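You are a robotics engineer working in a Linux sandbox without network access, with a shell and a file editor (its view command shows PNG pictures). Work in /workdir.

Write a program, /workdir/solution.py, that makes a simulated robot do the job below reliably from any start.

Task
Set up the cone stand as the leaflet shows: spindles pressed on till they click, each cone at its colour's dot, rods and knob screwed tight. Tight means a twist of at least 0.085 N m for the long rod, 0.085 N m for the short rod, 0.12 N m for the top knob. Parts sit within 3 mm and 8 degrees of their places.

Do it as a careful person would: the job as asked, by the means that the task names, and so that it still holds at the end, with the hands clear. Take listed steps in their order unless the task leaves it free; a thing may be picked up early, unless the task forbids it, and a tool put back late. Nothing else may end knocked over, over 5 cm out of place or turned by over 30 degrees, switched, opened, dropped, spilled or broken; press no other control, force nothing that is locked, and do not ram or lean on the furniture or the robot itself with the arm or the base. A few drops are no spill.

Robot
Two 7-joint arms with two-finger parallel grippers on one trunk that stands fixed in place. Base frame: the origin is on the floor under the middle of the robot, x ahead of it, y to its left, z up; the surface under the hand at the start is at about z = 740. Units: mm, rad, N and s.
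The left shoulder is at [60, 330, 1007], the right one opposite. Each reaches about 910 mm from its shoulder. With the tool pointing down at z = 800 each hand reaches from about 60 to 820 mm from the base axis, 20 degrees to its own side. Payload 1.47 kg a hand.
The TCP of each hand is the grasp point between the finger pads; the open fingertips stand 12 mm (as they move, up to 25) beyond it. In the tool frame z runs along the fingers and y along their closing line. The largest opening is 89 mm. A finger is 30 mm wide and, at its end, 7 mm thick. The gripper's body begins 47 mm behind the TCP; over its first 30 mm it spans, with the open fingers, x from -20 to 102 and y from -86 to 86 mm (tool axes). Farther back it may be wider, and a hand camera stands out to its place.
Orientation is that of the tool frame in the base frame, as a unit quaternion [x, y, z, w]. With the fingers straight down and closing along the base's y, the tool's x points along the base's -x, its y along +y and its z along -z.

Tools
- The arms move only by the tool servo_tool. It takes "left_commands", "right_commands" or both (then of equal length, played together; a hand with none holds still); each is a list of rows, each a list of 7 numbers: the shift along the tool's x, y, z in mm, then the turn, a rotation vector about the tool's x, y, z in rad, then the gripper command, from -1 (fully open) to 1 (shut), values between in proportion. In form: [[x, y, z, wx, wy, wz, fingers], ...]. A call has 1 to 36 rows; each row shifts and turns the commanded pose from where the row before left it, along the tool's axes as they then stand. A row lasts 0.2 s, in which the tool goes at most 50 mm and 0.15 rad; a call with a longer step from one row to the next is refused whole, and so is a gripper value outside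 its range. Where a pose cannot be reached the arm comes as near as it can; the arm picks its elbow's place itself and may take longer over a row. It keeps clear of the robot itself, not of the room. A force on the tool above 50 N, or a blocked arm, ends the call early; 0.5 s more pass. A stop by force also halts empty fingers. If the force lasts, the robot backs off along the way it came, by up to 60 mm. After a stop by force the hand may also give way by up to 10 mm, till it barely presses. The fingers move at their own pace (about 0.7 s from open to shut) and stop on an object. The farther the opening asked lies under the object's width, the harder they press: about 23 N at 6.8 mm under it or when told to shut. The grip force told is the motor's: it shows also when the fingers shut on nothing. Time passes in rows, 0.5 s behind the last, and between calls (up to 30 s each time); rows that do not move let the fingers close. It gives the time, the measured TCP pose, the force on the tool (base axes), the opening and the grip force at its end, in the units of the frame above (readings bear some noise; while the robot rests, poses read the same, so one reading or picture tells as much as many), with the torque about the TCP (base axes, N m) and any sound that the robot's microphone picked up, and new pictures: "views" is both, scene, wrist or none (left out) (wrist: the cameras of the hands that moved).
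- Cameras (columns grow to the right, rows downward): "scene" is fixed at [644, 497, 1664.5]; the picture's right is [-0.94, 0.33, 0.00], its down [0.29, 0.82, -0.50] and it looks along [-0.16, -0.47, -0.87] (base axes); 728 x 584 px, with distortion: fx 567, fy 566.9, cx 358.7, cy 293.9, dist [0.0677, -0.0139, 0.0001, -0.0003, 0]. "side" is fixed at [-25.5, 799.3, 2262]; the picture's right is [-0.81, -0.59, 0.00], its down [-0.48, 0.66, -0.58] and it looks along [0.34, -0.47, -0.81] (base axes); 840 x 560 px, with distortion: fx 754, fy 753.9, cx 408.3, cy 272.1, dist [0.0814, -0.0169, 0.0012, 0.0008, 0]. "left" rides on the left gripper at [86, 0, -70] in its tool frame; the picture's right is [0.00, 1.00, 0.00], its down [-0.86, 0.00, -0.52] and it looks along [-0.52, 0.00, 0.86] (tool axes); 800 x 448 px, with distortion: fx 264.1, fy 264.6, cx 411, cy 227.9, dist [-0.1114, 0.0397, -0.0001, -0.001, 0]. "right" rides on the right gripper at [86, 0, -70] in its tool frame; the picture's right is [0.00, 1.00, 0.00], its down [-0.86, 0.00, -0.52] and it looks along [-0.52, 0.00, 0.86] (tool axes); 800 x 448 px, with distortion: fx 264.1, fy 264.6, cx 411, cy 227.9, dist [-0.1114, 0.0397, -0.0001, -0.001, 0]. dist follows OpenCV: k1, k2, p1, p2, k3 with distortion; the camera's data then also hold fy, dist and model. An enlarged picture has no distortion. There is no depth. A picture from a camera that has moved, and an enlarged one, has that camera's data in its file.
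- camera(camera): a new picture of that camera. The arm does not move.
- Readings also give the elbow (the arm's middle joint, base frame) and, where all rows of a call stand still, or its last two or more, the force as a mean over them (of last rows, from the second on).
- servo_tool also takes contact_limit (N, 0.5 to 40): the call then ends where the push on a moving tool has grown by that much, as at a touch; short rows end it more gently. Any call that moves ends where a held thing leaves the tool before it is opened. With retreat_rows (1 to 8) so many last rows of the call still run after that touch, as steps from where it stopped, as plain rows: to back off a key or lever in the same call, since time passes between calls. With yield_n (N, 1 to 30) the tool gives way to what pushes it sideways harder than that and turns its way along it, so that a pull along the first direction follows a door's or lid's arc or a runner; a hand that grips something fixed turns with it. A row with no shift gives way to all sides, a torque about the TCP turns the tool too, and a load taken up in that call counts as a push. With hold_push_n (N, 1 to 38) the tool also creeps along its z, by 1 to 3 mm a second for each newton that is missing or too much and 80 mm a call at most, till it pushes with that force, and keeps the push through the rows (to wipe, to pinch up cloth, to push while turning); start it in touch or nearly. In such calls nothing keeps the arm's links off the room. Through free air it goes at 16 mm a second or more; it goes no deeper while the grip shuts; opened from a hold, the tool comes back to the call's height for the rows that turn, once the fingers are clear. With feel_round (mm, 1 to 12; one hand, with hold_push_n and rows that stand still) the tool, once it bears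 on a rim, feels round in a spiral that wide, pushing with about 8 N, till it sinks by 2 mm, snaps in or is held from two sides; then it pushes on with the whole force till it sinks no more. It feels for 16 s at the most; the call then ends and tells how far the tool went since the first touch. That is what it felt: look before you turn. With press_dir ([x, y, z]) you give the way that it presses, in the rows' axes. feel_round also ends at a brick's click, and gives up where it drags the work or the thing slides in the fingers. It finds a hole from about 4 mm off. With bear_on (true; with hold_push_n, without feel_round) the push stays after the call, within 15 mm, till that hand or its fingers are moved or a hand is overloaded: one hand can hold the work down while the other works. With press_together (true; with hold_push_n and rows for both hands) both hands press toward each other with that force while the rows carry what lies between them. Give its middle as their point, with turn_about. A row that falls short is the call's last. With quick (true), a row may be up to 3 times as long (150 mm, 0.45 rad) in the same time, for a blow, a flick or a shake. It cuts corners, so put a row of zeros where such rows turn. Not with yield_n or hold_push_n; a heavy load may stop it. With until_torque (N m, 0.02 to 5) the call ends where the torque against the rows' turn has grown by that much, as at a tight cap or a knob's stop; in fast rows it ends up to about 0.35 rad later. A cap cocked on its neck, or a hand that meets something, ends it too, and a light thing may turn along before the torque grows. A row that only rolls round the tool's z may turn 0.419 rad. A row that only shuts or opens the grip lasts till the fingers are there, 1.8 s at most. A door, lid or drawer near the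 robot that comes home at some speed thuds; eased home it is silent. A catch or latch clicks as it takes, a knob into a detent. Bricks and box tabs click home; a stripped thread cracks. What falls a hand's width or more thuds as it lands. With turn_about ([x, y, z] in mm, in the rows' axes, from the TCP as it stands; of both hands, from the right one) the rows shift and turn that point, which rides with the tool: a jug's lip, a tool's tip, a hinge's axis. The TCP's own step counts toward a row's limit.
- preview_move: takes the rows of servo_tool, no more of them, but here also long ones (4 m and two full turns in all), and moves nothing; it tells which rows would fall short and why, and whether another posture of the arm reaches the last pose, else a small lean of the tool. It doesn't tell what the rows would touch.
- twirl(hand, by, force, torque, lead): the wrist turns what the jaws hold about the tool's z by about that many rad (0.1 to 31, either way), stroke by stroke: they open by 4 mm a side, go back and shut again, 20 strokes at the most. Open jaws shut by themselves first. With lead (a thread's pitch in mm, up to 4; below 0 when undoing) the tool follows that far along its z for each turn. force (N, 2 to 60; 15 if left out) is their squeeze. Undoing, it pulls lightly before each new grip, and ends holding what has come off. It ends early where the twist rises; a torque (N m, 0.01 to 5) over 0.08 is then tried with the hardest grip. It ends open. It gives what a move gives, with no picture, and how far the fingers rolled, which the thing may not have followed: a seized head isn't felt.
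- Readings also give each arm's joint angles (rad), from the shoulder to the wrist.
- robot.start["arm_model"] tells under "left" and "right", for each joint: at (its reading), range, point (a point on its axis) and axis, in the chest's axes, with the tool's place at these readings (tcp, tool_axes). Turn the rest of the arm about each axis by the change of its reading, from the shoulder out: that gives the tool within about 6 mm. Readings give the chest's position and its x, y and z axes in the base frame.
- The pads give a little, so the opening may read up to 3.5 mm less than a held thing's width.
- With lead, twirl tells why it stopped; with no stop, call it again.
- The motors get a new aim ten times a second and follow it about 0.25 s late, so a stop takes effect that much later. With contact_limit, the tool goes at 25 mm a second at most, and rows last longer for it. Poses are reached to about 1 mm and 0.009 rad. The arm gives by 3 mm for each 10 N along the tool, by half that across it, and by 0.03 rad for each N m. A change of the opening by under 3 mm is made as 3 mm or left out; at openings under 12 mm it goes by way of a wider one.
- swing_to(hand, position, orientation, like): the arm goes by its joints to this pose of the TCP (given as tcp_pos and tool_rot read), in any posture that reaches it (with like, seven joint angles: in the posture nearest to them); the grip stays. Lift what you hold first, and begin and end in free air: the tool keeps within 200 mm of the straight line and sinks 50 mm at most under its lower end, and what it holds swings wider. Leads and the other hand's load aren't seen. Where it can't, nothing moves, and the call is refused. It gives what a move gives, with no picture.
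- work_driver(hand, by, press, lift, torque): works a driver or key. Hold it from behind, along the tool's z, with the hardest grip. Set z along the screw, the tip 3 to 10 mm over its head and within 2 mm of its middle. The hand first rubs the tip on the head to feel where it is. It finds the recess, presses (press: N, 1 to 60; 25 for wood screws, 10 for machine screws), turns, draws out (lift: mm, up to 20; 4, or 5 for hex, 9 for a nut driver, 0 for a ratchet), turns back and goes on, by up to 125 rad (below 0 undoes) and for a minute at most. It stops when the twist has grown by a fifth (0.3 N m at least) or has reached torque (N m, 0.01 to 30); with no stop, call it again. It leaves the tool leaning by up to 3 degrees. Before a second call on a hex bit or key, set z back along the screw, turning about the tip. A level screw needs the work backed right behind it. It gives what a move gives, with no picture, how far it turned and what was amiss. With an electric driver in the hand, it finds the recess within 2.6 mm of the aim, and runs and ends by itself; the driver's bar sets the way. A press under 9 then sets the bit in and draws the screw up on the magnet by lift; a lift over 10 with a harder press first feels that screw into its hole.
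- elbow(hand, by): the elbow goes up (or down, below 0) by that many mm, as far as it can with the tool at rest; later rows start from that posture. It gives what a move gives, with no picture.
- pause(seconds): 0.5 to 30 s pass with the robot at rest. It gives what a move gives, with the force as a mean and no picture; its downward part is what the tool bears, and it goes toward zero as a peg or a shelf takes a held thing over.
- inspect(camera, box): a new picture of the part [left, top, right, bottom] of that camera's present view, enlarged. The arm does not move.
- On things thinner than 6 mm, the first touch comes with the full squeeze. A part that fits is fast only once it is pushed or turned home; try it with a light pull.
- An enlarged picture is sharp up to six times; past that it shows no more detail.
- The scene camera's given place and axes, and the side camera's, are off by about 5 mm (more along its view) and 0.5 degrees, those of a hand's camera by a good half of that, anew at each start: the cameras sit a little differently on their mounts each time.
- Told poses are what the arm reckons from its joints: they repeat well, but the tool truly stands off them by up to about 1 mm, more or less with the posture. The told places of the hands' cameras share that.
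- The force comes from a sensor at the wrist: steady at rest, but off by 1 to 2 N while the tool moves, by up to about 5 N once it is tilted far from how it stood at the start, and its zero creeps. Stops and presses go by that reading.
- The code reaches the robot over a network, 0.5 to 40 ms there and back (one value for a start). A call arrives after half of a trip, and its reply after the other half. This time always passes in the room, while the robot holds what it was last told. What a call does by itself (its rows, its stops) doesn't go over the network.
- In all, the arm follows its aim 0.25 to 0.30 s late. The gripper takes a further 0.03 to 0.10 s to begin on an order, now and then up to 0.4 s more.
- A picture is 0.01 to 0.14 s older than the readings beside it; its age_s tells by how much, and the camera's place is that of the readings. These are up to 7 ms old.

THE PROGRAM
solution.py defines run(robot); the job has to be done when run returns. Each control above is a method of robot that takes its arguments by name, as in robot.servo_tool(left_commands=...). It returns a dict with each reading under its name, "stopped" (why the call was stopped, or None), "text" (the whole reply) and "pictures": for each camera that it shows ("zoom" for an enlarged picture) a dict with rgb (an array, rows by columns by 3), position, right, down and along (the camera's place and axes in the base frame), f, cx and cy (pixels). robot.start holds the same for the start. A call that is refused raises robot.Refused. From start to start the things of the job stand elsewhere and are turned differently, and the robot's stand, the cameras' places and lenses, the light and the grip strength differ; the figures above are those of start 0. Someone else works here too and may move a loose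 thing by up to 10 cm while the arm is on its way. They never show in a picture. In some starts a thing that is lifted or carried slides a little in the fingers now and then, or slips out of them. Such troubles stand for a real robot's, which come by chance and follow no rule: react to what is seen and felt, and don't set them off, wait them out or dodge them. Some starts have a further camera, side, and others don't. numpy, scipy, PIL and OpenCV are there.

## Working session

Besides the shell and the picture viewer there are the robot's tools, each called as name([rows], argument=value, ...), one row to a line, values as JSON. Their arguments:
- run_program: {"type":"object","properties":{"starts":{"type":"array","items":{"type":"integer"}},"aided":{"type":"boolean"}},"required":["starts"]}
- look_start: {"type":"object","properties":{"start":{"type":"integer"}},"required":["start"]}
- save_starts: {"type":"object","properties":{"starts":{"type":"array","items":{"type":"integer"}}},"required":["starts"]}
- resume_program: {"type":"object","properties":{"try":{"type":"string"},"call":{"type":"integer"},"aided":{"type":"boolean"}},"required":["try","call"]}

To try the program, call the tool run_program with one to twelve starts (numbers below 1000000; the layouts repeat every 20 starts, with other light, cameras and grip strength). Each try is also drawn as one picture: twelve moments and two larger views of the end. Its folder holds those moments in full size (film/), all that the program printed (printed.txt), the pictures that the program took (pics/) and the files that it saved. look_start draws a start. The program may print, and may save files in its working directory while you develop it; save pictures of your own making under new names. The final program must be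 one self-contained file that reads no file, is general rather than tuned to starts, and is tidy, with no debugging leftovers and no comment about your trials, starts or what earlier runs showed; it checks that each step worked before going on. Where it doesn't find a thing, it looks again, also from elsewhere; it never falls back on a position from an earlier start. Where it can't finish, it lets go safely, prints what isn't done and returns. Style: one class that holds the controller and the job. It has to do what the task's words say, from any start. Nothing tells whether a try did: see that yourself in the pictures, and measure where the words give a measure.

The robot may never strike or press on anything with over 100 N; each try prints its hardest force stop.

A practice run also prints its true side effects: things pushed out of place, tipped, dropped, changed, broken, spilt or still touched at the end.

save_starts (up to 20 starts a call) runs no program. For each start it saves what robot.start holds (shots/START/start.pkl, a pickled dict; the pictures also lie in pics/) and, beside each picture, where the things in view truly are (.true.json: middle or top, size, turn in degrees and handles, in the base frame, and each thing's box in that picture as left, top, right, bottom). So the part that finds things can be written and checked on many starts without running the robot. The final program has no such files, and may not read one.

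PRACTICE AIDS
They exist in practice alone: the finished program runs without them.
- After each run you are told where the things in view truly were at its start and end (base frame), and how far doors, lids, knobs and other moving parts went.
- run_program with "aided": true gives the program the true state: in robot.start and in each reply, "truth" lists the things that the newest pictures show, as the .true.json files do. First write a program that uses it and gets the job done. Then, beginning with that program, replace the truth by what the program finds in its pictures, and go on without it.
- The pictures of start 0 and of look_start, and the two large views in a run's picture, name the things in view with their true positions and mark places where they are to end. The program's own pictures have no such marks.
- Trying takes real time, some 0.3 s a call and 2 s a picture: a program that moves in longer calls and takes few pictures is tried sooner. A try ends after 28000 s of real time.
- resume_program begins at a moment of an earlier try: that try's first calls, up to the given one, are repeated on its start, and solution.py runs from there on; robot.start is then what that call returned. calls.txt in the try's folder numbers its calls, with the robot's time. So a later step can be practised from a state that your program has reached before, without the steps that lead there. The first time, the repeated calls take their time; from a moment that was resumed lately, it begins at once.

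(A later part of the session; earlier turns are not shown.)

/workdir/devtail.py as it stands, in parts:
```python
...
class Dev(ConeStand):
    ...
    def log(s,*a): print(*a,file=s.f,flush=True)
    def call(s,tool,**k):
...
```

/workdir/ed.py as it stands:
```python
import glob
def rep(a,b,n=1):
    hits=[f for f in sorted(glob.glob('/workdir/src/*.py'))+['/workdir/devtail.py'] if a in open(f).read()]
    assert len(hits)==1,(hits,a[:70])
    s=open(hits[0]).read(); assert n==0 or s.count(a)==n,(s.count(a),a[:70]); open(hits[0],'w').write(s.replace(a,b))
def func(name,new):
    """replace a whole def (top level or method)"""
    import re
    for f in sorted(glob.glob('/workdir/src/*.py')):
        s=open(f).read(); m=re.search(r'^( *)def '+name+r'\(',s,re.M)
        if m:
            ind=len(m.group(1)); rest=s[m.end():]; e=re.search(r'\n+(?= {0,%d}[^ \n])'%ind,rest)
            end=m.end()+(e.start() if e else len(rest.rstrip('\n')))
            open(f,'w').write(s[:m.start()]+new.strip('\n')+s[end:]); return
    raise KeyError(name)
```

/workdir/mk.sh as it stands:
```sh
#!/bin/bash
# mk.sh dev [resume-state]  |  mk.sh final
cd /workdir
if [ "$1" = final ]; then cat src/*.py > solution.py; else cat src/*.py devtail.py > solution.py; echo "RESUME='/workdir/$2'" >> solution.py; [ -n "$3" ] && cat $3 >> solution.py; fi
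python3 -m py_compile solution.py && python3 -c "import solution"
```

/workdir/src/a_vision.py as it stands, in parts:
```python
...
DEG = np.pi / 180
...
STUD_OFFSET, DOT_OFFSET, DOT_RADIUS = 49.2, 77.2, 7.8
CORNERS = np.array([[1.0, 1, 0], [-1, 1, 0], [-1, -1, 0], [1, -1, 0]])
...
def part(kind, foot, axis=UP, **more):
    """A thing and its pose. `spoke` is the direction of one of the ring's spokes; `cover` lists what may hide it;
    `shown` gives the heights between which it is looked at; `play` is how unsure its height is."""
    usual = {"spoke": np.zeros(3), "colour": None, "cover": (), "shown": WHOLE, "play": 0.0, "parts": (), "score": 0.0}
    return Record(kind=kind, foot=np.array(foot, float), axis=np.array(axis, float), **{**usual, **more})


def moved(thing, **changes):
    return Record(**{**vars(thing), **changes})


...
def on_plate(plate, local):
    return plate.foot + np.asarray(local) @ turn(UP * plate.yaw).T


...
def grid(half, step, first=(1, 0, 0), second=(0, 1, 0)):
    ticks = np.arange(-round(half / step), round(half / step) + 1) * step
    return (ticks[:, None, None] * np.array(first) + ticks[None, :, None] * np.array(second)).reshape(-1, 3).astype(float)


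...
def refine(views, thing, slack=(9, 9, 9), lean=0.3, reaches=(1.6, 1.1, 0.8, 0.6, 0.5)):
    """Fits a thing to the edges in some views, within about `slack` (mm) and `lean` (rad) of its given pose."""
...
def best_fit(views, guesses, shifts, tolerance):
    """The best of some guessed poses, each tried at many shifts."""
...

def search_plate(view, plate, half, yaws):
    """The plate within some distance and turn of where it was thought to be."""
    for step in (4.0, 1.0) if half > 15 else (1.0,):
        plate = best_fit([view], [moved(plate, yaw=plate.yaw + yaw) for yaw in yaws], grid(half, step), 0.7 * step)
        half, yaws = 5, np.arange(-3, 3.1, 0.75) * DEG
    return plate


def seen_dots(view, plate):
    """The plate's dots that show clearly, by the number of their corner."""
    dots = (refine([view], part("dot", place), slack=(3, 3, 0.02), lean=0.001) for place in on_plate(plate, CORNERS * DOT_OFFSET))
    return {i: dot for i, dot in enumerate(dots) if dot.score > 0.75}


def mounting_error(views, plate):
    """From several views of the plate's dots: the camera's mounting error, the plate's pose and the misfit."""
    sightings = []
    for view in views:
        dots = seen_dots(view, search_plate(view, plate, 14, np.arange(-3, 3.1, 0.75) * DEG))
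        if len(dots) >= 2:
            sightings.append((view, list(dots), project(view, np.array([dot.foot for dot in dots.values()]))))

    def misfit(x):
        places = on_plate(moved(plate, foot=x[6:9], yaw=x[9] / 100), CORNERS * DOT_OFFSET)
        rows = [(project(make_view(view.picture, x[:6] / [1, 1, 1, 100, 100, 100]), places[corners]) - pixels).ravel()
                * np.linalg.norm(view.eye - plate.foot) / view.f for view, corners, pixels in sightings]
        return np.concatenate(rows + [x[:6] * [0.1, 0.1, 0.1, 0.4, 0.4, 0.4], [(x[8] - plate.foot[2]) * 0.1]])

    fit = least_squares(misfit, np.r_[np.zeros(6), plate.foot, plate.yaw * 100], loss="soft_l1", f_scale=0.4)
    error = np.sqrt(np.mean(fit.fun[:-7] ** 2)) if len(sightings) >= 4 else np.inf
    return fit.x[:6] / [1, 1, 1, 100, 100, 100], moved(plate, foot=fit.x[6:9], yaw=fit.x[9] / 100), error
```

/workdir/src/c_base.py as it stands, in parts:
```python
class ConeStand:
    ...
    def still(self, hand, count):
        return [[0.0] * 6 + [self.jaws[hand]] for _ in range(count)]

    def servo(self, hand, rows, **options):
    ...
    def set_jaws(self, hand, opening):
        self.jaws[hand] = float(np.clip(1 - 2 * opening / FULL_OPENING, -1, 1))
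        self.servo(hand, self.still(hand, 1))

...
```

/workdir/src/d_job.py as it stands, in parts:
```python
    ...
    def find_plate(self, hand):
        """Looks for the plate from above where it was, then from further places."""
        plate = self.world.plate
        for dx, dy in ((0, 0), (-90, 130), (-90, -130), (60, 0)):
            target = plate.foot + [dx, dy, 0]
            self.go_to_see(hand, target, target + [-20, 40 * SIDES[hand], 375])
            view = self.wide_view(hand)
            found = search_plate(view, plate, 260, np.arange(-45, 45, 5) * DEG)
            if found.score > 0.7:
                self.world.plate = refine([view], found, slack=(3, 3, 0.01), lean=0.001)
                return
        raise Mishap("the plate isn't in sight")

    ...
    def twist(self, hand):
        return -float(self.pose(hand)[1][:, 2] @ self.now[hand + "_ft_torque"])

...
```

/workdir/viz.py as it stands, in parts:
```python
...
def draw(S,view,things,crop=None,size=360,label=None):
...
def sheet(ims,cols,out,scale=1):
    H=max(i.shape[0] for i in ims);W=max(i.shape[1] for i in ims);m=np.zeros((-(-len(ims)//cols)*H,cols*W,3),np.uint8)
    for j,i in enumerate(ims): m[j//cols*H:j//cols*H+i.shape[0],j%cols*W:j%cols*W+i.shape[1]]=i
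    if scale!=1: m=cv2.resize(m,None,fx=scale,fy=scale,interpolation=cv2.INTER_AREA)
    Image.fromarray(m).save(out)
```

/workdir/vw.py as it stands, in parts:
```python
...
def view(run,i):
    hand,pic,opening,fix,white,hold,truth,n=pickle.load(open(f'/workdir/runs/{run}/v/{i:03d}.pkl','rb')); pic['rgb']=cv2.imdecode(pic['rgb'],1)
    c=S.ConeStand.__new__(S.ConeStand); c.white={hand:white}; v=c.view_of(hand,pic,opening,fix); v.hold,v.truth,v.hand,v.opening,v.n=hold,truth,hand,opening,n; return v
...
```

```bash
cd /workdir && W=260 ./lg 022_start11 135 222 | cut -c1-250
```

```text
135 servo l [504.5,360.6,865.5] F [0.3,0.1,-0.1] Tz 0.0 o 23.7 j -0.072 t 169
136 servo l [504.6,360.7,865.5] F [-0.1,0.4,0.2] Tz 0.0 o 23.7 j -0.063 t 170
137 servo l [504.8,360.3,802.7] F [0.0,0.6,0.1] Tz 0.0 o 23.7 j -0.058 t 173 cont=5
138 servo l [504.6,360.4,802.6] F [0.0,0.1,0.1] Tz 0.0 o 8.0 j -0.072 t 174
139 servo l [504.7,360.7,832.7] F [0.2,0.4,-0.3] Tz 0.0 o 8.0 j -0.073 t 175
140 swing l [504.9,361.0,906.7] F [0.2,0.4,-0.2] Tz 0.0 o 8.0 j [-0.1,-0.0,0.0,2.2,0.0,0.9,-0.1] t 177
141 swing l [515.2,219.3,906.9] F [0.3,0.4,-0.1] Tz 0.0 o 8.0 j [0.1,0.1,0.2,2.1,-0.0,0.9,-0.0] t 178
142 swing l [525.3,76.4,906.2] F [-0.5,0.7,-0.2] Tz 0.0 o 8.0 j [0.5,0.3,0.0,1.9,-0.0,1.0,-0.0] t 180
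143 swing l [535.6,-65.2,905.9] F [0.1,0.3,-0.3] Tz 0.0 o 8.0 j [0.7,0.6,0.0,1.4,-0.0,1.1,0.0] t 181
144 swing l [535.1,-67.3,841.4] F [0.1,0.2,-0.3] Tz 0.0 o 8.0 j [0.7,0.6,0.0,1.5,-0.0,1.0,0.0] t 183
  HOLD 43 spindle true-believed (tool) [ 0.5 -1.3 -0.9] tilt 0 0
  HOLD 44 spindle true-believed (tool) [ 0.5 -1.3 -0.9] tilt 0 0
  settle stud [44] play 0 d [-0.1 -0.3  0. ] axis [-0.0,0.0,1.0] score 0.62 
148 servo l [555.3,-84.3,832.4] F [0.1,0.5,-0.4] Tz 0.0 o 8.0 j 0.007 t 185
149 servo l [555.6,-85.2,832.5] F [0.0,0.2,-0.2] Tz 0.0 o 8.0 j 0.007 t 186
150 servo l [554.7,-85.9,832.5] F [0.0,0.4,0.2] Tz 0.0 o 8.0 j 0.009 t 187
151 servo l [555.1,-85.4,816.5] F [-0.1,0.8,0.2] Tz 0.01 o 8.0 j 0.014 t 189 cont=4 STOP 8 (left hand): the force on the t
  rise 5.9 xy [ 0.1 -0. ]
152 servo l [557.3,-86.8,809.1] F [-3.4,4.8,17.8] Tz 0.01 o 8.0 j 0.017 t 191 hold=20
153 servo l [555.6,-87.0,807.9] F [5.3,9.9,6.6] Tz -0.03 o 7.6 j 0.031 t 208 hold=24 feel=4 the left tool went since the first touch: [-1.9,
154 servo l [559.3,-89.6,797.6] F [4.7,11.2,22.6] Tz -0.05 o 7.6 j 0.031 t 210 hold=32
155 servo l [560.0,-89.1,790.5] F [-0.5,1.9,1.1] Tz 0.0 o 7.6 j 0.024 t 211 hold=32 heard: snap stops so far: 1,the hardest at 50 N STOP 6 (left hand): the force on the t
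156 servo l [560.3,-89.5,790.0] F [-0.1,0.3,0.1] Tz 0.0 o 23.7 j 0.026 t 212 stops so far: 1,the hardest at 50 N
157 servo l [559.5,-88.7,846.2] F [0.0,0.2,0.1] Tz -0.01 o 23.7 j 0.023 t 214 stops so far: 1,the hardest at 50 N
===== 157 spindle for the green corner real 204 
  plan right left [495.4 162.9 755. ] [0.59,0.8,-0.08] cost 2.4 {'floor': 745.57,'way': 1.0,'pitch': 0.0,'rock': 0.14,'cover': 19.0,'lift': 0.0} lean 0 True
158 swing l [558.6,-88.5,878.7] F [-0.5,0.8,-0.7] Tz -0.01 o 23.7 j [0.7,0.7,0.0,1.3,-0.0,1.1,0.0] t 217 stops so far: 1,the hardest at 50 N
159 swing l [519.5,26.5,924.2] F [0.3,0.2,-0.1] Tz 0.0 o 23.7 j [0.6,0.3,0.0,1.8,-0.0,1.0,-0.0] t 218 stops so far: 1,the hardest at 50 N
160 swing l [479.5,140.9,969.6] F [0.2,0.1,-0.1] Tz 0.0 o 23.7 j [0.5,-0.0,-0.1,2.1,-0.0,1.1,-0.1] t 219 stops so far: 1,the hardest at 50 N
161 swing l [439.9,255.3,1014.9] F [0.4,0.1,-0.3] Tz 0.0 o 23.7 j [0.2,-0.3,0.0,2.2,0.0,1.2,-0.1] t 220 stops so far: 1,the hardest at 50 N
162 swing l [399.4,370.0,1060.6] F [0.1,0.1,-0.1] Tz 0.0 o 23.7 j [-0.1,-0.5,-0.0,2.2,-0.0,1.4,-0.1] t 222 stops so far: 1,the hardest at 50 N
164 servo r [400.1,-369.8,1060.0] F [-0.1,-0.5,-0.3] Tz 0.0 o 29.5 j -0.119 t 224 stops so far: 1,the hardest at 50 N
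165 swing r [424.9,-236.5,1019.0] F [-0.4,-0.5,-0.2] Tz 0.0 o 29.5 j [0.2,-0.3,0.0,2.2,0.0,1.3,-0.1] t 226 stops so far: 1,the hardest at 50 N
166 swing r [450.5,-102.7,977.9] F [0.0,0.5,-0.9] Tz 0.0 o 29.5 j [0.4,-0.0,0.1,2.0,0.1,1.2,-0.2] t 227 stops so far: 1,the hardest at 50 N
167 swing r [475.2,30.1,937.2] F [0.2,-0.1,-0.6] Tz 0.0 o 29.5 j [0.7,0.3,0.0,1.7,0.1,1.1,-0.2] t 228 stops so far: 1,the hardest at 50 N
168 swing r [499.9,163.6,897.0] F [0.0,-0.2,-0.4] Tz 0.0 o 29.5 j [0.8,0.8,0.0,1.2,0.1,1.3,-0.2] t 229 stops so far: 1,the hardest at 50 N
169 swing r [500.1,164.7,824.7] F [-0.1,-0.2,-0.2] Tz 0.0 o 29.5 j [0.8,0.8,0.0,1.2,0.1,1.1,-0.2] t 231 stops so far: 1,the hardest at 50 N
172 servo r [455.4,197.8,857.3] F [-0.4,0.1,-0.2] Tz -0.01 o 29.5 j -0.112 t 233 stops so far: 1,the hardest at 50 N
174 servo r [500.2,164.2,823.6] F [-0.8,-0.1,-0.6] Tz -0.02 o 29.5 j -0.204 t 235 stops so far: 1,the hardest at 50 N
  settle spindle [45,46] play 0.7 d [ 0.8  0.2 -0.2] axis [0.59,0.8,-0.1] score 0.72 
175 servo r [500.1,164.2,823.7] F [-0.8,-0.1,-0.8] Tz -0.02 o 29.5 j -0.204 t 236 stops so far: 1,the hardest at 50 N
176 swing r [501.4,164.5,824.0] F [-0.5,-0.4,-0.3] Tz -0.01 o 29.5 j [0.8,0.8,0.0,1.2,0.2,1.1,-0.2] t 237 stops so far: 1,the hardest at 50 N
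178 servo r [501.3,164.5,823.9] F [-0.7,-0.3,-0.3] Tz -0.01 o 29.5 j -0.204 t 239 stops so far: 1,the hardest at 50 N
179 servo r [499.6,164.9,823.5] F [-0.6,0.2,-0.3] Tz 0.0 o 29.5 j -0.202 t 240 stops so far: 1,the hardest at 50 N
180 servo r [501.2,164.7,824.5] F [-0.7,-0.1,-0.1] Tz -0.01 o 29.5 j -0.204 t 240 stops so far: 1,the hardest at 50 N
181 servo r [501.6,164.7,774.6] F [-0.5,-0.5,-0.3] Tz -0.01 o 29.5 j -0.216 t 243 cont=5 stops so far: 1,the hardest at 50 N
182 servo r [501.6,164.6,774.5] F [-0.8,-0.5,-0.1] Tz -0.01 o 16.0 j -0.216 t 244 stops so far: 1,the hardest at 50 N
183 servo r [501.3,164.4,804.5] F [-0.7,-0.3,-0.6] Tz -0.01 o 16.0 j -0.208 t 245 stops so far: 1,the hardest at 50 N
184 swing r [501.4,164.2,896.9] F [-0.5,-0.3,-0.2] Tz -0.01 o 16.0 j [0.8,0.8,0.0,1.1,0.1,1.3,-0.2] t 247 stops so far: 1,the hardest at 50 N
185 swing r [466.0,72.2,917.7] F [-0.6,0.0,-0.4] Tz -0.04 o 16.0 j [0.6,0.2,0.0,2.0,0.6,0.8,-1.1] t 249 stops so far: 1,the hardest at 50 N
186 swing r [430.3,-20.2,938.8] F [-0.6,0.2,-1.1] Tz -0.08 o 16.0 j [0.4,-0.1,0.0,2.4,1.3,0.8,-2.1] t 250 stops so far: 1,the hardest at 50 N
188 servo l [399.9,370.0,1059.7] F [0.1,-0.2,0.0] Tz 0.0 o 23.7 j -0.115 t 252 stops so far: 1,the hardest at 50 N
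189 swing l [415.6,223.0,1033.7] F [0.4,0.2,0.5] Tz -0.01 o 23.7 j [0.1,-0.4,0.0,2.3,0.4,1.3,-0.1] t 253 stops so far: 1,the hardest at 50 N
190 swing l [430.6,75.8,1006.2] F [0.3,0.4,0.8] Tz -0.02 o 23.7 j [0.3,-0.3,0.0,2.4,0.9,1.0,-0.2] t 255 stops so far: 1,the hardest at 50 N
193 servo l [430.2,136.3,981.5] F [0.2,0.4,1.0] Tz -0.01 o 23.7 j -0.36 t 257 stops so far: 1,the hardest at 50 N
195 servo l [430.4,75.9,1006.3] F [0.2,0.5,0.8] Tz -0.01 o 23.7 j -0.223 t 258 stops so far: 1,the hardest at 50 N
  settle spindle [47,48] play 2.0 d [ 0.2 -0.5  2.2] axis [-0.0,0.7,0.71] score 0.89 
196 servo l [430.8,75.2,1007.5] F [-0.1,0.3,0.8] Tz 0.02 o 23.7 j -0.222 t 259 stops so far: 1,the hardest at 50 N
197 servo l [431.3,74.1,1007.3] F [0.2,0.1,0.7] Tz -0.01 o 23.7 j -0.209 t 260 stops so far: 1,the hardest at 50 N
198 servo l [430.0,74.7,1008.6] F [0.0,0.3,0.9] Tz 0.01 o 23.7 j -0.208 t 261 stops so far: 1,the hardest at 50 N
199 servo l [430.4,33.0,966.1] F [0.1,0.3,1.0] Tz 0.0 o 23.7 j -0.278 t 264 cont=5 stops so far: 1,the hardest at 50 N
200 servo l [430.3,33.4,966.2] F [0.4,1.2,0.9] Tz 0.02 o 7.6 j -0.272 t 265 stops so far: 1,the hardest at 50 N
201 servo r [430.6,-19.7,938.2] F [-0.3,0.2,-1.3] Tz -0.04 o 32.1 j -2.061 t 266 stops so far: 1,the hardest at 50 N
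202 servo r [429.7,-74.1,982.8] F [-0.6,0.0,-0.9] Tz -0.06 o 32.1 j -1.972 t 267 stops so far: 1,the hardest at 50 N
203 swing r [419.7,-173.2,1008.1] F [0.0,-0.2,0.0] Tz 0.0 o 32.1 j [0.1,-0.4,-0.0,2.4,0.7,1.1,-1.3] t 268 stops so far: 1,the hardest at 50 N
204 swing r [410.1,-271.1,1034.5] F [-0.6,-0.2,-0.3] Tz -0.03 o 32.1 j [-0.0,-0.4,-0.0,2.3,0.3,1.3,-0.7] t 270 stops so far: 1,the hardest at 50 N
205 swing r [400.0,-369.8,1060.0] F [-0.5,-0.2,0.1] Tz -0.01 o 32.1 j [-0.1,-0.5,0.0,2.2,-0.0,1.4,-0.1] t 271 stops so far: 1,the hardest at 50 N
207 swing l [480.8,30.0,910.1] F [-0.1,0.5,0.4] Tz 0.01 o 7.6 j [0.4,0.1,0.1,2.2,0.5,0.7,-0.1] t 274 stops so far: 1,the hardest at 50 N
208 swing l [531.0,27.4,853.5] F [0.0,0.2,0.3] Tz 0.0 o 7.6 j [0.6,0.4,0.0,1.8,-0.0,0.9,0.0] t 275 stops so far: 1,the hardest at 50 N
209 swing l [531.3,27.6,841.0] F [0.0,0.3,0.4] Tz -0.01 o 7.6 j [0.6,0.4,0.0,1.8,-0.0,0.9,0.1] t 276 stops so far: 1,the hardest at 50 N
  settle stud [50] play 0 d [-0.2  0.1  0. ] axis [-0.0,-0.0,1.0] score 0.66 
213 servo l [554.5,13.2,833.5] F [0.2,0.2,0.4] Tz 0.0 o 7.6 j 0.049 t 278 stops so far: 1,the hardest at 50 N
214 servo l [555.6,13.0,832.8] F [-0.4,0.3,-0.1] Tz 0.0 o 7.6 j 0.061 t 279 stops so far: 1,the hardest at 50 N
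215 servo l [555.0,12.9,833.7] F [-0.1,0.2,-0.1] Tz 0.0 o 7.6 j 0.044 t 279 stops so far: 1,the hardest at 50 N
216 servo l [554.6,13.2,818.4] F [0.2,1.1,0.5] Tz 0.0 o 7.6 j 0.045 t 281 cont=4 stops so far: 1,the hardest at 50 N STOP 8 (left hand): the force on the t
  rise 7.2 xy [-0.5 -0.2]
217 servo l [557.5,11.8,809.8] F [0.6,1.7,9.9] Tz 0.0 o 7.6 j 0.047 t 283 hold=20 stops so far: 1,the hardest at 50 N
218 servo l [556.8,13.0,809.0] F [-1.4,1.7,1.6] Tz 0.0 o 7.6 j 0.044 t 288 hold=24 feel=4 the left tool went since the first touch: [-1.0,heard: snap stops so far: 1,the hardest at 50 N STOP 6 (left hand): it sank and bears 
219 servo l [557.4,13.1,808.7] F [0.3,0.3,0.2] Tz 0.0 o 23.7 j 0.044 t 289 stops so far: 1,the hardest at 50 N
220 servo l [556.8,12.9,864.7] F [0.0,0.1,0.1] Tz -0.01 o 23.7 j 0.044 t 291 stops so far: 1,the hardest at 50 N
===== 220 spindle for the red corner real 253 
  plan left right [473.1 270.9 754.9] [0.8,-0.59,-0.09] cost 2.6 {'floor': 745.57,'way': 1.0,'pitch': 0.0,'rock': -0.14,'cover': 19.0,'lift': 0.0} lean 0 True
221 servo l [557.0,12.8,864.7] F [-0.1,0.3,0.0] Tz -0.01 o 29.5 j 0.044 t 294 stops so far: 1,the hardest at 50 N
222 swing l [518.0,141.1,845.0] F [-0.2,0.1,0.4] Tz 0.0 o 29.5 j [0.3,0.3,0.0,2.1,0.1,0.8,-0.3] t 296 stops so far: 1,the hardest at 50 N
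```

```bash
cd /workdir && for r in 8 13 15; do echo "--- $r"; awk '/===== [0-9]+ (long rod|short rod|knob)/{p=1;print} /===== [0-9]+ (cone|ring)/{p=0} p' runs/022_start$r/log.txt | grep -E "=====|servo" | awk '/=====/{printf "\n%s\n",$0;next} {for(i=1;i<=NF;i++){if($i=="Tz")t=$(i+1); if($i=="j")j=$(i+1); if($i=="o")o=$(i+1)}; if (t>0.035||t<-0.035||$0~/unti/) printf "%s:%s@%.2f%s ",$1,t,j,($0~/stopped/?"S":"")}'; echo; done
```

```text
--- 8

===== 1002 long rod real 681 

===== 1002 long rod real 681 
1049:0.0@2.25 1056:-0.02@2.27 1063:-0.01@2.27 1070:0.0@2.28 1077:0.01@2.28 1084:0.0@2.28 1091:-0.04@2.28 1098:0.0@2.28 1105:-0.1@-0.85S 1106:0.09@-0.81 1107:0.09@-0.76 1108:0.13@-0.71 
===== 1112 short rod real 784 

===== 1112 short rod real 784 
1134:0.01@2.31 1141:0.01@2.31 1148:-0.02@2.32 1155:0.02@2.31 1162:-0.02@2.32 1169:-0.01@2.32 1176:-0.03@2.31 1183:-0.12@1.02S 1184:0.11@1.06 1185:0.07@1.11 1186:0.12@1.16 1187:0.15@1.21 
===== 1343 knob real 973 

===== 1343 knob real 973 
1368:-0.01@2.33 1375:-0.02@2.34 1382:-0.01@2.34 1389:0.0@2.35 1396:0.01@2.34 1403:-0.02@2.34 1410:0.01@2.36 1417:-0.09@1.25S 1418:0.06@1.29 1419:0.07@1.34 1420:0.08@1.39 1421:0.11@1.43 1422:0.11@1.48 1423:0.11@1.53 1424:0.09@1.58 1425:0.11@1.63 1426:0.13@1.68 1427:0.14@1.72 1428:0.14@1.77 1429:0.17@1.82 1431:0.21@1.87 
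--- 13

===== 515 long rod real 475 

===== 515 long rod real 475 
539:0.02@-2.35 546:0.02@-1.95 553:0.01@-2.31 560:0.03@-2.28 567:0.01@-2.26 574:0.02@-2.24 581:0.02@-2.23 588:-0.02@-2.22 595:-0.07@1.40S 596:0.09@1.35 597:0.1@1.31 598:0.14@1.26 600:0.13@1.22 602:0.16@1.17 
===== 606 short rod real 571 

===== 606 short rod real 571 
628:0.01@-2.40 635:0.03@-2.40 642:0.02@-2.37 649:0.02@-2.35 656:0.03@-2.34 663:0.02@-2.33 670:0.02@-2.33 677:-0.09@-1.11S 678:0.16@-1.16 
===== 841 knob real 779 

===== 841 knob real 779 
864:-0.01@2.33 871:0.01@2.34 878:-0.01@2.35 885:0.0@2.36 888:-0.04@-2.70 892:-0.01@2.36 899:-0.02@2.36 906:0.0@1.49S 917:-0.03@0.83S 928:-0.05@-1.46S 930:0.04@-1.37 931:0.04@-1.32 932:0.09@-1.27 933:0.08@-1.23 934:0.1@-1.18 935:0.08@-1.12 936:0.1@-1.08 937:0.09@-1.03 938:0.14@-0.98 939:0.15@-0.94 941:0.18@-0.89 
--- 15

===== 600 long rod real 553 

===== 600 long rod real 553 
648:0.01@2.23 655:0.02@2.24 662:0.02@1.90 669:0.01@1.90 676:0.02@1.90 683:0.0@1.88 690:0.02@1.89 697:0.01@2.25 704:0.0@0.19S 705:0.06@0.24 706:0.07@0.28 707:0.07@0.33 708:0.1@0.37 709:0.11@0.41 710:0.14@0.47 
===== 714 short rod real 675 

===== 714 short rod real 675 
734:0.01@2.25 741:0.02@2.27 748:0.01@2.27 755:0.01@2.28 762:-0.01@2.28 769:0.02@2.28 776:0.02@2.27 783:0.02@2.28 790:-0.08@-1.00S 791:0.08@-0.96 792:0.09@-0.91 793:0.11@-0.86 794:0.12@-0.81 796:0.14@-0.77 
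===== 951 knob real 867 

===== 951 knob real 867 
975:0.02@2.29 982:0.02@2.30 989:0.01@2.29 996:0.01@2.30 1003:0.02@2.30 1010:0.02@2.29 1017:0.02@2.30 1024:0.02@2.30 1031:0.05@-1.12S 1032:0.07@-1.08 1033:0.07@-1.03 1034:0.1@-0.98 1035:0.1@-0.94 1036:0.13@-0.89 1037:0.12@-0.84 1038:0.13@-0.79 1039:0.12@-0.74 1040:0.12@-0.70 1041:0.09@-0.65 1042:0.14@-0.61 1043:0.14@-0.56 1044:0.19@-0.51 1046:0.15@-0.47 1047:0.17@-0.42 1049:0.11@-0.37 1050:0.12@-0.32 1051:0.19@-0.27 
```

```bash
cd /workdir && W=200 ./lg 022_start8 0 120 | grep -v swing | head -60; ls runs/022_start8/v | head -50 | tr '\n' ' '; cat vw.py
```

```text
!!!!! MISHAP 116 the right camera can't be calibrated
001.pkl 002.pkl 003.pkl 004.pkl 005.pkl 006.pkl 007.pkl 008.pkl 009.pkl 010.pkl 011.pkl 012.pkl 013.pkl 014.pkl 015.pkl 016.pkl 017.pkl 018.pkl 019.pkl 020.pkl 021.pkl 022.pkl 023.pkl 024.pkl 025.pkl 026.pkl 027.pkl 028.pkl 029.pkl 030.pkl 031.pkl 032.pkl 033.pkl 034.pkl 035.pkl 036.pkl 037.pkl 038.pkl 039.pkl 040.pkl 041.pkl 042.pkl 043.pkl 044.pkl 045.pkl 046.pkl 047.pkl 048.pkl 049.pkl 050.pkl """vw.py run id... : logged views with their fits"""
import lib,viz,sys,pickle,os,cv2,numpy as np
S=lib.load()
def view(run,i):
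    hand,pic,opening,fix,white,hold,truth,n=pickle.load(open(f'/workdir/runs/{run}/v/{i:03d}.pkl','rb')); pic['rgb']=cv2.imdecode(pic['rgb'],1)
    c=S.ConeStand.__new__(S.ConeStand); c.white={hand:white}; v=c.view_of(hand,pic,opening,fix); v.hold,v.truth,v.hand,v.opening,v.n=hold,truth,hand,opening,n; return v
def fit(run,i):
    for j in (i,i+1):
        f=f'/workdir/runs/{run}/v/fit{j:03d}.pkl'
        if os.path.exists(f):
            r=pickle.load(open(f,'rb'))
            if i in r[0]: return r
if __name__=='__main__':
    ims=[]
    for a in sys.argv[1:]:
        if not a.isdigit(): run=a; continue
        v=view(run,int(a)); r=fit(run,int(a)); T=([r[2]] if r else [])+([S.carried(v.hold,v.position,v.axes)] if v.hold else [])
        ims.append(viz.draw(S,v,T,label=a))
    viz.sheet(ims,2 if len(ims)<5 else 3,'pics/a.png',1 if len(ims)<3 else .8 if len(ims)<5 else .62)
```

```bash
cd /workdir && cat > t15.py <<'E'
import vw,numpy as np,viz,sys
S=vw.S
np.set_printoptions(precision=2,suppress=True,linewidth=200)
run='022_start8'
V=[vw.view(run,i) for i in range(1,16)]
print([v.hand[0] for v in V])
plate=S.part("plate",[560,0,754],yaw=0.)
plate=S.refine([V[0]],S.search_plate(V[0],plate,260,np.arange(-45,45,5)*S.DEG),slack=(3,3,.01),lean=.001)
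fix,plate,m=S.mounting_error(V[1:7],plate); print(fix,plate.foot,m)
ims=[]
for v in V[7:13]:
    p=S.search_plate(v,plate,14,np.arange(-3,3.1,.75)*S.DEG)
    dots=[S.refine([v],S.part("dot",place),slack=(3,3,.02),lean=.001) for place in S.on_plate(p,S.CORNERS*S.DOT_OFFSET)]
    print(p.foot-plate.foot,'%.2f'%p.score,[round(d.score,2) for d in dots])
    ims.append(viz.draw(S,v,[p]))
print(S.mounting_error(V[7:13],plate))
viz.sheet(ims,3,'pics/a.png',.62)
E
OMP_NUM_THREADS=1 python3 t15.py
```

```text
['l', 'l', 'l', 'l', 'l', 'l', 'l', 'l', 'l', 'l', 'l', 'l', 'l', 'r', 'r']
[ 2.52  1.73 -0.72 -0.   -0.    0.  ] [ 596.07 -134.95  754.17] 0.14843556175412193
[0. 0. 0.] 0.99 [1.0, 1.0, 1.0, 1.0]
[0. 0. 0.] 0.99 [1.0, 1.0, 1.0, 1.0]
[0. 0. 0.] 0.99 [1.0, 1.0, 1.0, 1.0]
[0. 0. 0.] 0.99 [1.0, 1.0, 1.0, 1.0]
[0. 0. 0.] 0.99 [1.0, 1.0, 1.0, 1.0]
[0. 0. 0.] 0.99 [1.0, 1.0, 1.0, 1.0]
(array([ 2.51,  1.75, -0.71, -0.  , -0.  ,  0.  ]), namespace(kind='plate', foot=array([ 596.07, -134.95,  754.13]), axis=array([0., 0., 1.]), spoke=array([0., 0., 0.]), colour=None, cover=(), shown=(-inf, inf), play=0.0, parts=(), score=1.0, yaw=np.float64(0.011714919563077403)), np.float64(0.1429127505985288))
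```

View /workdir/pics/a.png

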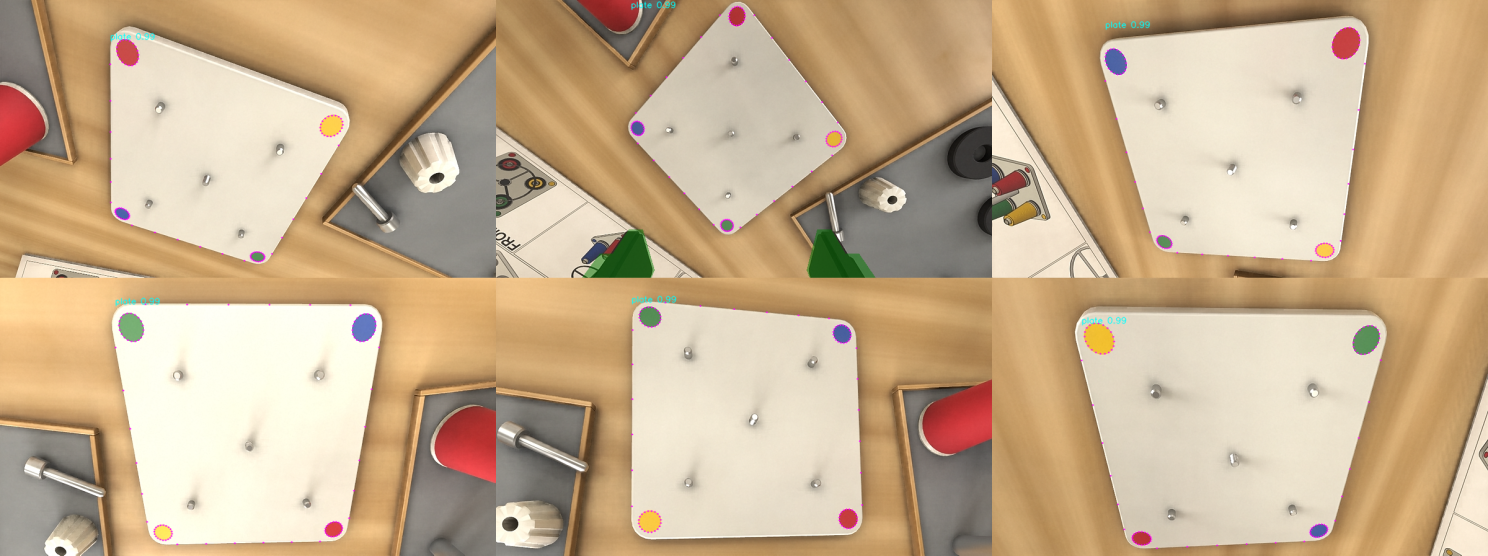

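```bash
cd /workdir && sed -i 's/range(1,16)/range(1,21)/; s/V\[7:13\]/V[13:19]/g' t15.py && OMP_NUM_THREADS=1 python3 t15.py
```

```text
['l', 'l', 'l', 'l', 'l', 'l', 'l', 'l', 'l', 'l', 'l', 'l', 'l', 'r', 'r', 'r', 'r', 'r', 'r', 'r']
[ 2.52  1.73 -0.72 -0.   -0.    0.  ] [ 596.07 -134.95  754.17] 0.14843556175412193
[ 2. -8.  0.] 0.67 [0.44, 1.0, 1.0, 1.0]
[-2. -9.  0.] 0.50 [0.41, 0.45, 0.38, 0.41]
[-7. -2.  0.] 0.58 [0.33, 0.44, 1.0, 1.0]
[-3.  8.  0.] 0.56 [0.33, 0.32, 1.0, 0.38]
[-6.  6.  0.] 0.54 [1.0, 0.35, 0.39, 0.33]
[7. 6. 0.] 0.79 [1.0, 0.42, 1.0, 1.0]
(array([ 5.34, -1.85, -6.64, -0.  , -0.01, -0.  ]), namespace(kind='plate', foot=array([ 596.26, -134.42,  752.01]), axis=array([0., 0., 1.]), spoke=array([0., 0., 0.]), colour=None, cover=(), shown=(-inf, inf), play=0.0, parts=(), score=1.0, yaw=np.float64(0.01081661115033376)), inf)
```

View /workdir/pics/a.png

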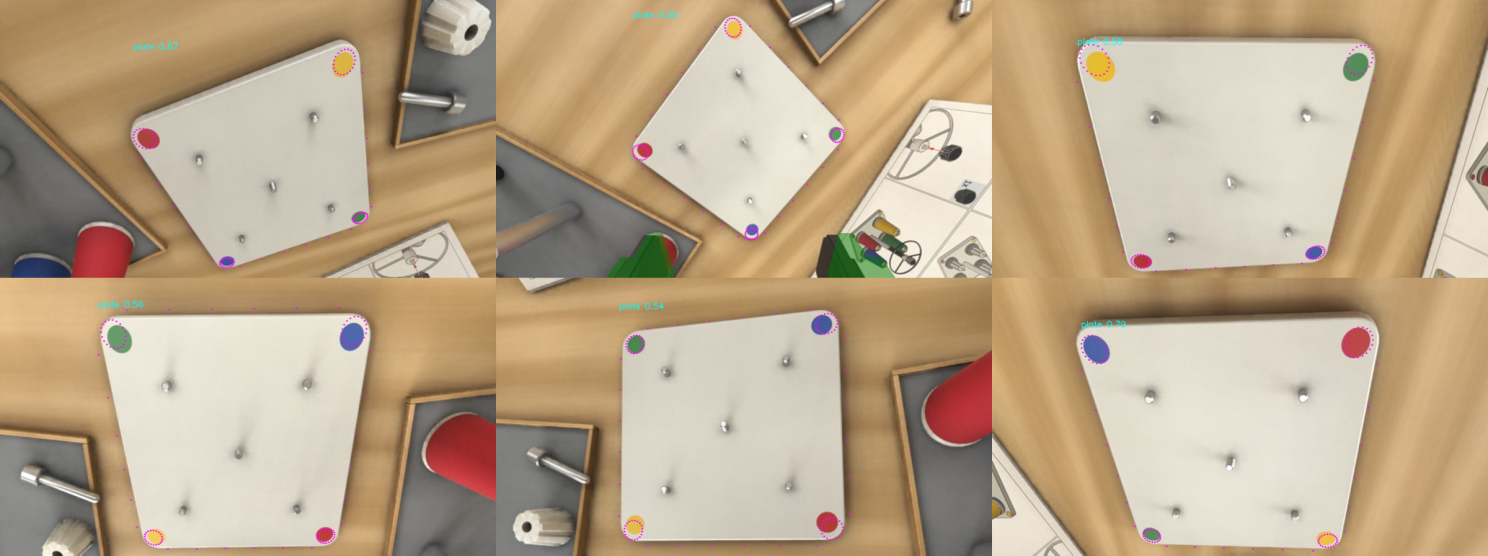

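```bash
cd /workdir && python3 - <<'E'
from ed import *
func("search_plate",'''
def search_plate(view, plate, half, yaws):
    """The plate within some distance and turn of where it was thought to be, at the range where it seems to be."""
    plate = best_fit([view], [moved(plate, yaw=plate.yaw + yaw) for yaw in yaws], grid(half, 4), 2.8)
    shifts = np.vstack([grid(5, 1) + (plate.foot - view.eye) * share for share in np.linspace(-0.06, 0.06, 13)])
    return best_fit([view], [moved(plate, yaw=plate.yaw + yaw) for yaw in np.arange(-3, 3.1, 0.75) * DEG], shifts, 0.7)
''')
func("seen_dots",'''
def seen_dots(view, plate):
    """The plate's dots that show clearly, by the number of their corner."""
    dots = [best_fit([view], [part("dot", place)], grid(4, 0.8), 0.8) for place in on_plate(plate, CORNERS * DOT_OFFSET)]
    dots = [refine([view], dot, slack=(3, 3, 0.02), lean=0.001) for dot in dots]
    return {i: dot for i, dot in enumerate(dots) if dot.score > 0.75}
''')
rep("search_plate(view, plate, 14, np.arange(-3, 3.1, 0.75) * DEG))","search_plate(view, plate, 28, np.array([-3, 0, 3]) * DEG))")
rep("""                self.world.plate = refine([view], found, slack=(3, 3, 0.01), lean=0.001)
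""","""                ray = found.foot - view.eye
                found = moved(found, foot=found.foot + ray / ray[2] * (plate.foot[2] - found.foot[2]))
                self.world.plate = refine([view], found, slack=(3, 3, 0.01), lean=0.001)
""")
E
./mk.sh dev
cat > t15.py <<'E'
import vw,numpy as np,viz,sys,glob,time
S=vw.S
np.set_printoptions(precision=2,suppress=True,linewidth=200)
for run in [f'019_start{i}' for i in range(8)]+[f'022_start{i}' for i in range(8,16)]:
    V=[vw.view(run,i) for i in range(1,21)]
    plate=S.part("plate",[560,0,754],yaw=0.); t=time.time()
    f=S.search_plate(V[0],plate,260,np.arange(-45,45,5)*S.DEG); ray=f.foot-V[0].eye; sc=f.score
    f=S.moved(f,foot=f.foot+ray/ray[2]*(754-f.foot[2]))
    plate=S.refine([V[0]],f,slack=(3,3,.01),lean=.001); out=[run,'%.2f'%sc,plate.foot]
    for a in (1,13):
        fix,plate,m=S.mounting_error(V[a:a+6],plate); out+=[V[a].hand[0],fix[:3],fix[3:]/S.DEG,plate.foot,'%.2f'%m]
    print(*out)
E
OMP_NUM_THREADS=1 python3 t15.py
```

```text
Traceback (most recent call last):
  File "/workdir/t15.py", line 5, in <module>
    V=[vw.view(run,i) for i in range(1,21)]
       ~~~~~~~^^^^^^^
  File "/workdir/vw.py", line 5, in view
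    hand,pic,opening,fix,white,hold,truth,n=pickle.load(open(f'/workdir/runs/{run}/v/{i:03d}.pkl','rb')); pic['rgb']=cv2.imdecode(pic['rgb'],1)
                                                        ~~~~^^^^^^^^^^^^^^^^^^^^^^^^^^^^^^^^^^^^^^^^^^^
FileNotFoundError: [Errno 2] No such file or directory: '/workdir/runs/019_start0/v/001.pkl'
```

```bash
cd /workdir && ls -d runs/*/v | tr '\n' ' '; df -h . | tail -1; sed -i "s#^for run in .*#for run in [r.split('/')[1] for r in sorted(glob.glob('runs/0[12]*/v/020.pkl'))]:#" t15.py && OMP_NUM_THREADS=1 python3 t15.py
```

```text
runs/018_start0/v runs/018_start1/v runs/019_start2/v runs/019_start3/v runs/019_start4/v runs/019_start5/v runs/019_start6/v runs/019_start7/v runs/020_start7/v runs/021_start2/v runs/022_start10/v runs/022_start11/v runs/022_start12/v runs/022_start13/v runs/022_start14/v runs/022_start15/v runs/022_start8/v runs/022_start9/v /dev/vda        252G  5.1G   77G   7% /
018_start0 0.99 [598.26 -37.22 754.  ] l [-2.3  -2.91 -3.95] [ 0.34  0.25 -0.08] [599.52 -34.14 752.27] 0.41 r [ 3.28 -0.9  -5.36] [0.2  0.02 0.18] [599.64 -33.97 753.02] 0.30
018_start1 0.98 [502.95 -31.82 754.  ] l [ 0.44 -0.1  -2.65] [-0.15  0.06 -0.67] [503.7  -32.82 751.56] 0.44 r [-2.37  0.4  -3.55] [ 0.03  0.08 -0.01] [503.68 -31.65 754.36] 0.13
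019_start2 0.98 [592.03 -44.5  754.  ] l [-1.96 -2.68 -0.7 ] [-0.34  0.16  0.01] [596.97 -41.31 754.08] 0.13 r [ 1.68 -1.51 -3.98] [-0.31  0.1  -0.27] [596.52 -41.07 753.21] 0.13
019_start3 0.99 [602.72  79.1  754.  ] l [ 2.65  0.45 -3.07] [ 0.06  0.17 -0.1 ] [603.    76.91 753.37] 0.23 r [-0.13 -0.16 -1.83] [0.01 0.11 0.21] [603.18  76.32 753.34] 0.08
019_start4 0.99 [506.44  62.82 754.  ] l [-2.69 -0.37  1.69] [-0.05 -0.03 -0.07] [507.17  64.59 754.27] 0.11 r [3.15 2.1  1.56] [0.29 0.26 0.12] [506.81  64.92 753.69] 0.11
019_start5 0.99 [509.76   3.68 754.  ] l [-1.83 -1.85  0.92] [ 0.23 -0.05  0.11] [509.8    5.05 753.67] 0.13 r [ 1.95 -1.29 -0.14] [-0.14  0.25  0.17] [508.88   4.96 753.66] 0.16
019_start6 0.99 [606.2  -37.68 754.  ] l [-0.67 -0.67 -0.14] [0.15 0.17 0.33] [605.77 -35.1  754.19] 0.19 r [ 0.77 -0.17  7.66] [ 0.16  0.08 -0.12] [606.11 -35.4  753.61] 0.10
019_start7 0.99 [ 606.67 -133.54  754.  ] l [ 2.56 -0.74 -1.61] [-0.02  0.06  0.  ] [ 608.02 -134.65  754.8 ] 0.17 r [-0.07  3.94 -1.24] [ 0.19  0.14 -0.42] [ 605.51 -135.27  753.68] 0.42
022_start10 0.99 [559.55  11.04 754.  ] l [1.18 0.97 0.14] [-0.02  0.   -0.06] [558.85   9.9  753.65] 0.20 r [ 0.33 -0.91  1.07] [0.09 0.17 0.23] [559.85  11.53 754.4 ] 0.17
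022_start11 0.99 [508.81 -36.01 754.  ] l [0.28 3.58 2.39] [-0.17  0.03  0.09] [506.13 -35.86 753.44] 0.09 r [-0.22 -0.59 -3.64] [-0.3  -0.   -0.15] [506.75 -35.53 753.58] 0.09
022_start12 0.99 [658.63 -80.81 754.  ] l [ 1.89 -0.07  1.52] [-0.21 -0.42 -0.17] [659.17 -85.47 755.57] 0.09 r [-3.21 -1.92  6.78] [ 0.04 -0.04  0.14] [658.2  -85.89 754.21] 0.20
022_start13 0.99 [497.09  16.76 754.  ] l [ 0.97 -0.39 -3.43] [-0.09 -0.05 -0.02] [498.53  16.06 753.72] 0.10 r [ 0.98 -2.24  1.87] [ 0.05 -0.08 -0.17] [498.46  16.14 753.6 ] 0.12
022_start14 0.99 [ 493.12 -127.32  754.  ] l [-0.71 -1.34  4.04] [-0.34 -0.19  0.26] [ 497.09 -126.01  754.08] 0.14 r [-0.61  0.54  0.29] [0.21 0.19 0.16] [ 497.98 -125.45  753.91] 0.08
022_start15 0.99 [597.53 -42.18 754.  ] l [-1.22 -0.82 -0.6 ] [ 0.12 -0.12 -0.07] [597.94 -41.67 753.98] 0.13 r [0.25 1.16 0.63] [-0.    0.3   0.38] [597.61 -41.65 753.7 ] 0.12
022_start8 0.99 [ 596.39 -131.5   754.  ] l [ 2.53  1.73 -0.73] [-0.09 -0.13  0.04] [ 596.06 -134.95  754.14] 0.14 r [ 4.39 -0.97 -8.35] [-0.17 -0.52 -0.08] [ 596.04 -134.65  753.72] 0.08
022_start9 0.99 [501.95  11.05 754.  ] l [-1.72 -1.28 -7.22] [-0.13 -0.02  0.17] [506.31  14.09 754.18] 0.16 r [ 2.46 -0.49 -0.84] [-0.22 -0.02 -0.11] [506.81  14.31 754.03] 0.21
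```

```bash
cd /workdir && cat > x.py <<'E'
def tighten(s,hand,twist):
    def many():
        a=[]
        for _ in range(8): s.call("pause",seconds=0.5); a.append(round(s.twist(hand),3))
        return a
    for i in range(12):
        s.servo(hand, [[0, 0, 0, 0, 0, 0.05, 1.0]] + s.still(hand, 1)); f=s.twist(hand); a=many()
        s.log('  TW',round(f,3),a,round(np.mean(a),3))
        if np.mean(a)>0.17 or np.mean(a)<0.02 and i>3: break
    r=np.mean(a)
    if r>0.17:
        s.set_jaws(hand,30); a=many(); s.log('  TW open',a,round(np.mean(a),3))
        r=s.call("twirl", hand=hand, by=1.0, force=40, torque=0.17, lead=1.0); s.log(r['text']); s.log({k:v for k,v in r.items() if k not in('text','pictures','truth')})
        raise Stop
    return r
Dev.tighten=tighten
E
./mk.sh dev runs/022_start8/st/1002.pkl x.py
```

```text
(no output)
```

resume_program(try="022_start8", call=1002, aided=true)

```text
start 8: the program ran to its end; ended at 1857 s after 508 calls; force stops 0; side effects: none; picture: runs/023_start8/film.png
truly, at the start (base frame, mm): cone stand base middle [596.0, -135.0, 752.0], turned -89.0 degrees; cone pad middle [444.0, 278.0, 750.0], turned -96.0 degrees; cone holder middle [551.0, 259.0, 763.0], turned 102.0 degrees; yellow thread cone middle [618.0, -463.0, 793.0], turned -83.0 degrees; cone pad middle [436.0, 200.0, 750.0], turned -96.0 degrees; cone holder middle [694.0, 240.0, 757.0], turned -78.0 degrees; red thread cone middle [600.0, -308.0, 793.0], turned -83.0 degrees; cone pad middle [427.0, 123.0, 750.0], turned -96.0 degrees; cone holder middle [587.0, 180.0, 763.0], turned -171.0 degrees; green thread cone middle [627.0, -541.0, 793.0], turned -83.0 degrees; cone pad middle [419.0, 45.0, 750.0], turned -96.0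 degrees; cone holder middle [516.0, 19.0, 763.0], turned 45.0 degrees; blue thread cone middle [609.0, -386.0, 793.0], turned -83.0 degrees; thread guide ring middle [478.0, -511.0, 755.0], turned -83.0 degrees; cone spindle middle [613.0, 260.0, 752.0], turned -161.0 degrees; cone spindle middle [514.0, 189.0, 752.0], turned 165.0 degrees
truly, at the end (base frame, mm): cone stand base middle [596.0, -135.0, 752.0], turned -89.0 degrees; cone pad middle [546.0, -87.0, 758.0], turned 63.0 degrees; cone holder middle [546.0, -86.0, 783.0], turned 71.0 degrees; yellow thread cone middle [618.0, -463.0, 793.0], turned -83.0 degrees; cone pad middle [644.0, -85.0, 758.0], turned -76.0 degrees; cone holder middle [548.0, -184.0, 783.0], turned -119.0 degrees; red thread cone middle [600.0, -308.0, 793.0], turned -83.0 degrees; cone pad middle [645.0, -184.0, 758.0], turned -87.0 degrees; cone holder middle [646.0, -184.0, 783.0], turned 159.0 degrees; green thread cone middle [627.0, -541.0, 793.0], turned -83.0 degrees; cone pad middle [547.0, -185.0, 758.0], turned -155.0 degrees; cone holder middle [644.0, -86.0, 783.0], turned 26.0 degrees; blue thread cone middle [609.0, -386.0, 793.0], turned -83.0 degrees; thread guide ring middle [478.0, -511.0, 755.0], turned -83.0 degrees; cone spindle middle [547.0, -185.0, 783.0], turned 166.0 degrees; cone spindle middle [645.0, -183.0, 783.0], turned 85.0 degrees
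calls 1510 views 220 real 472
```

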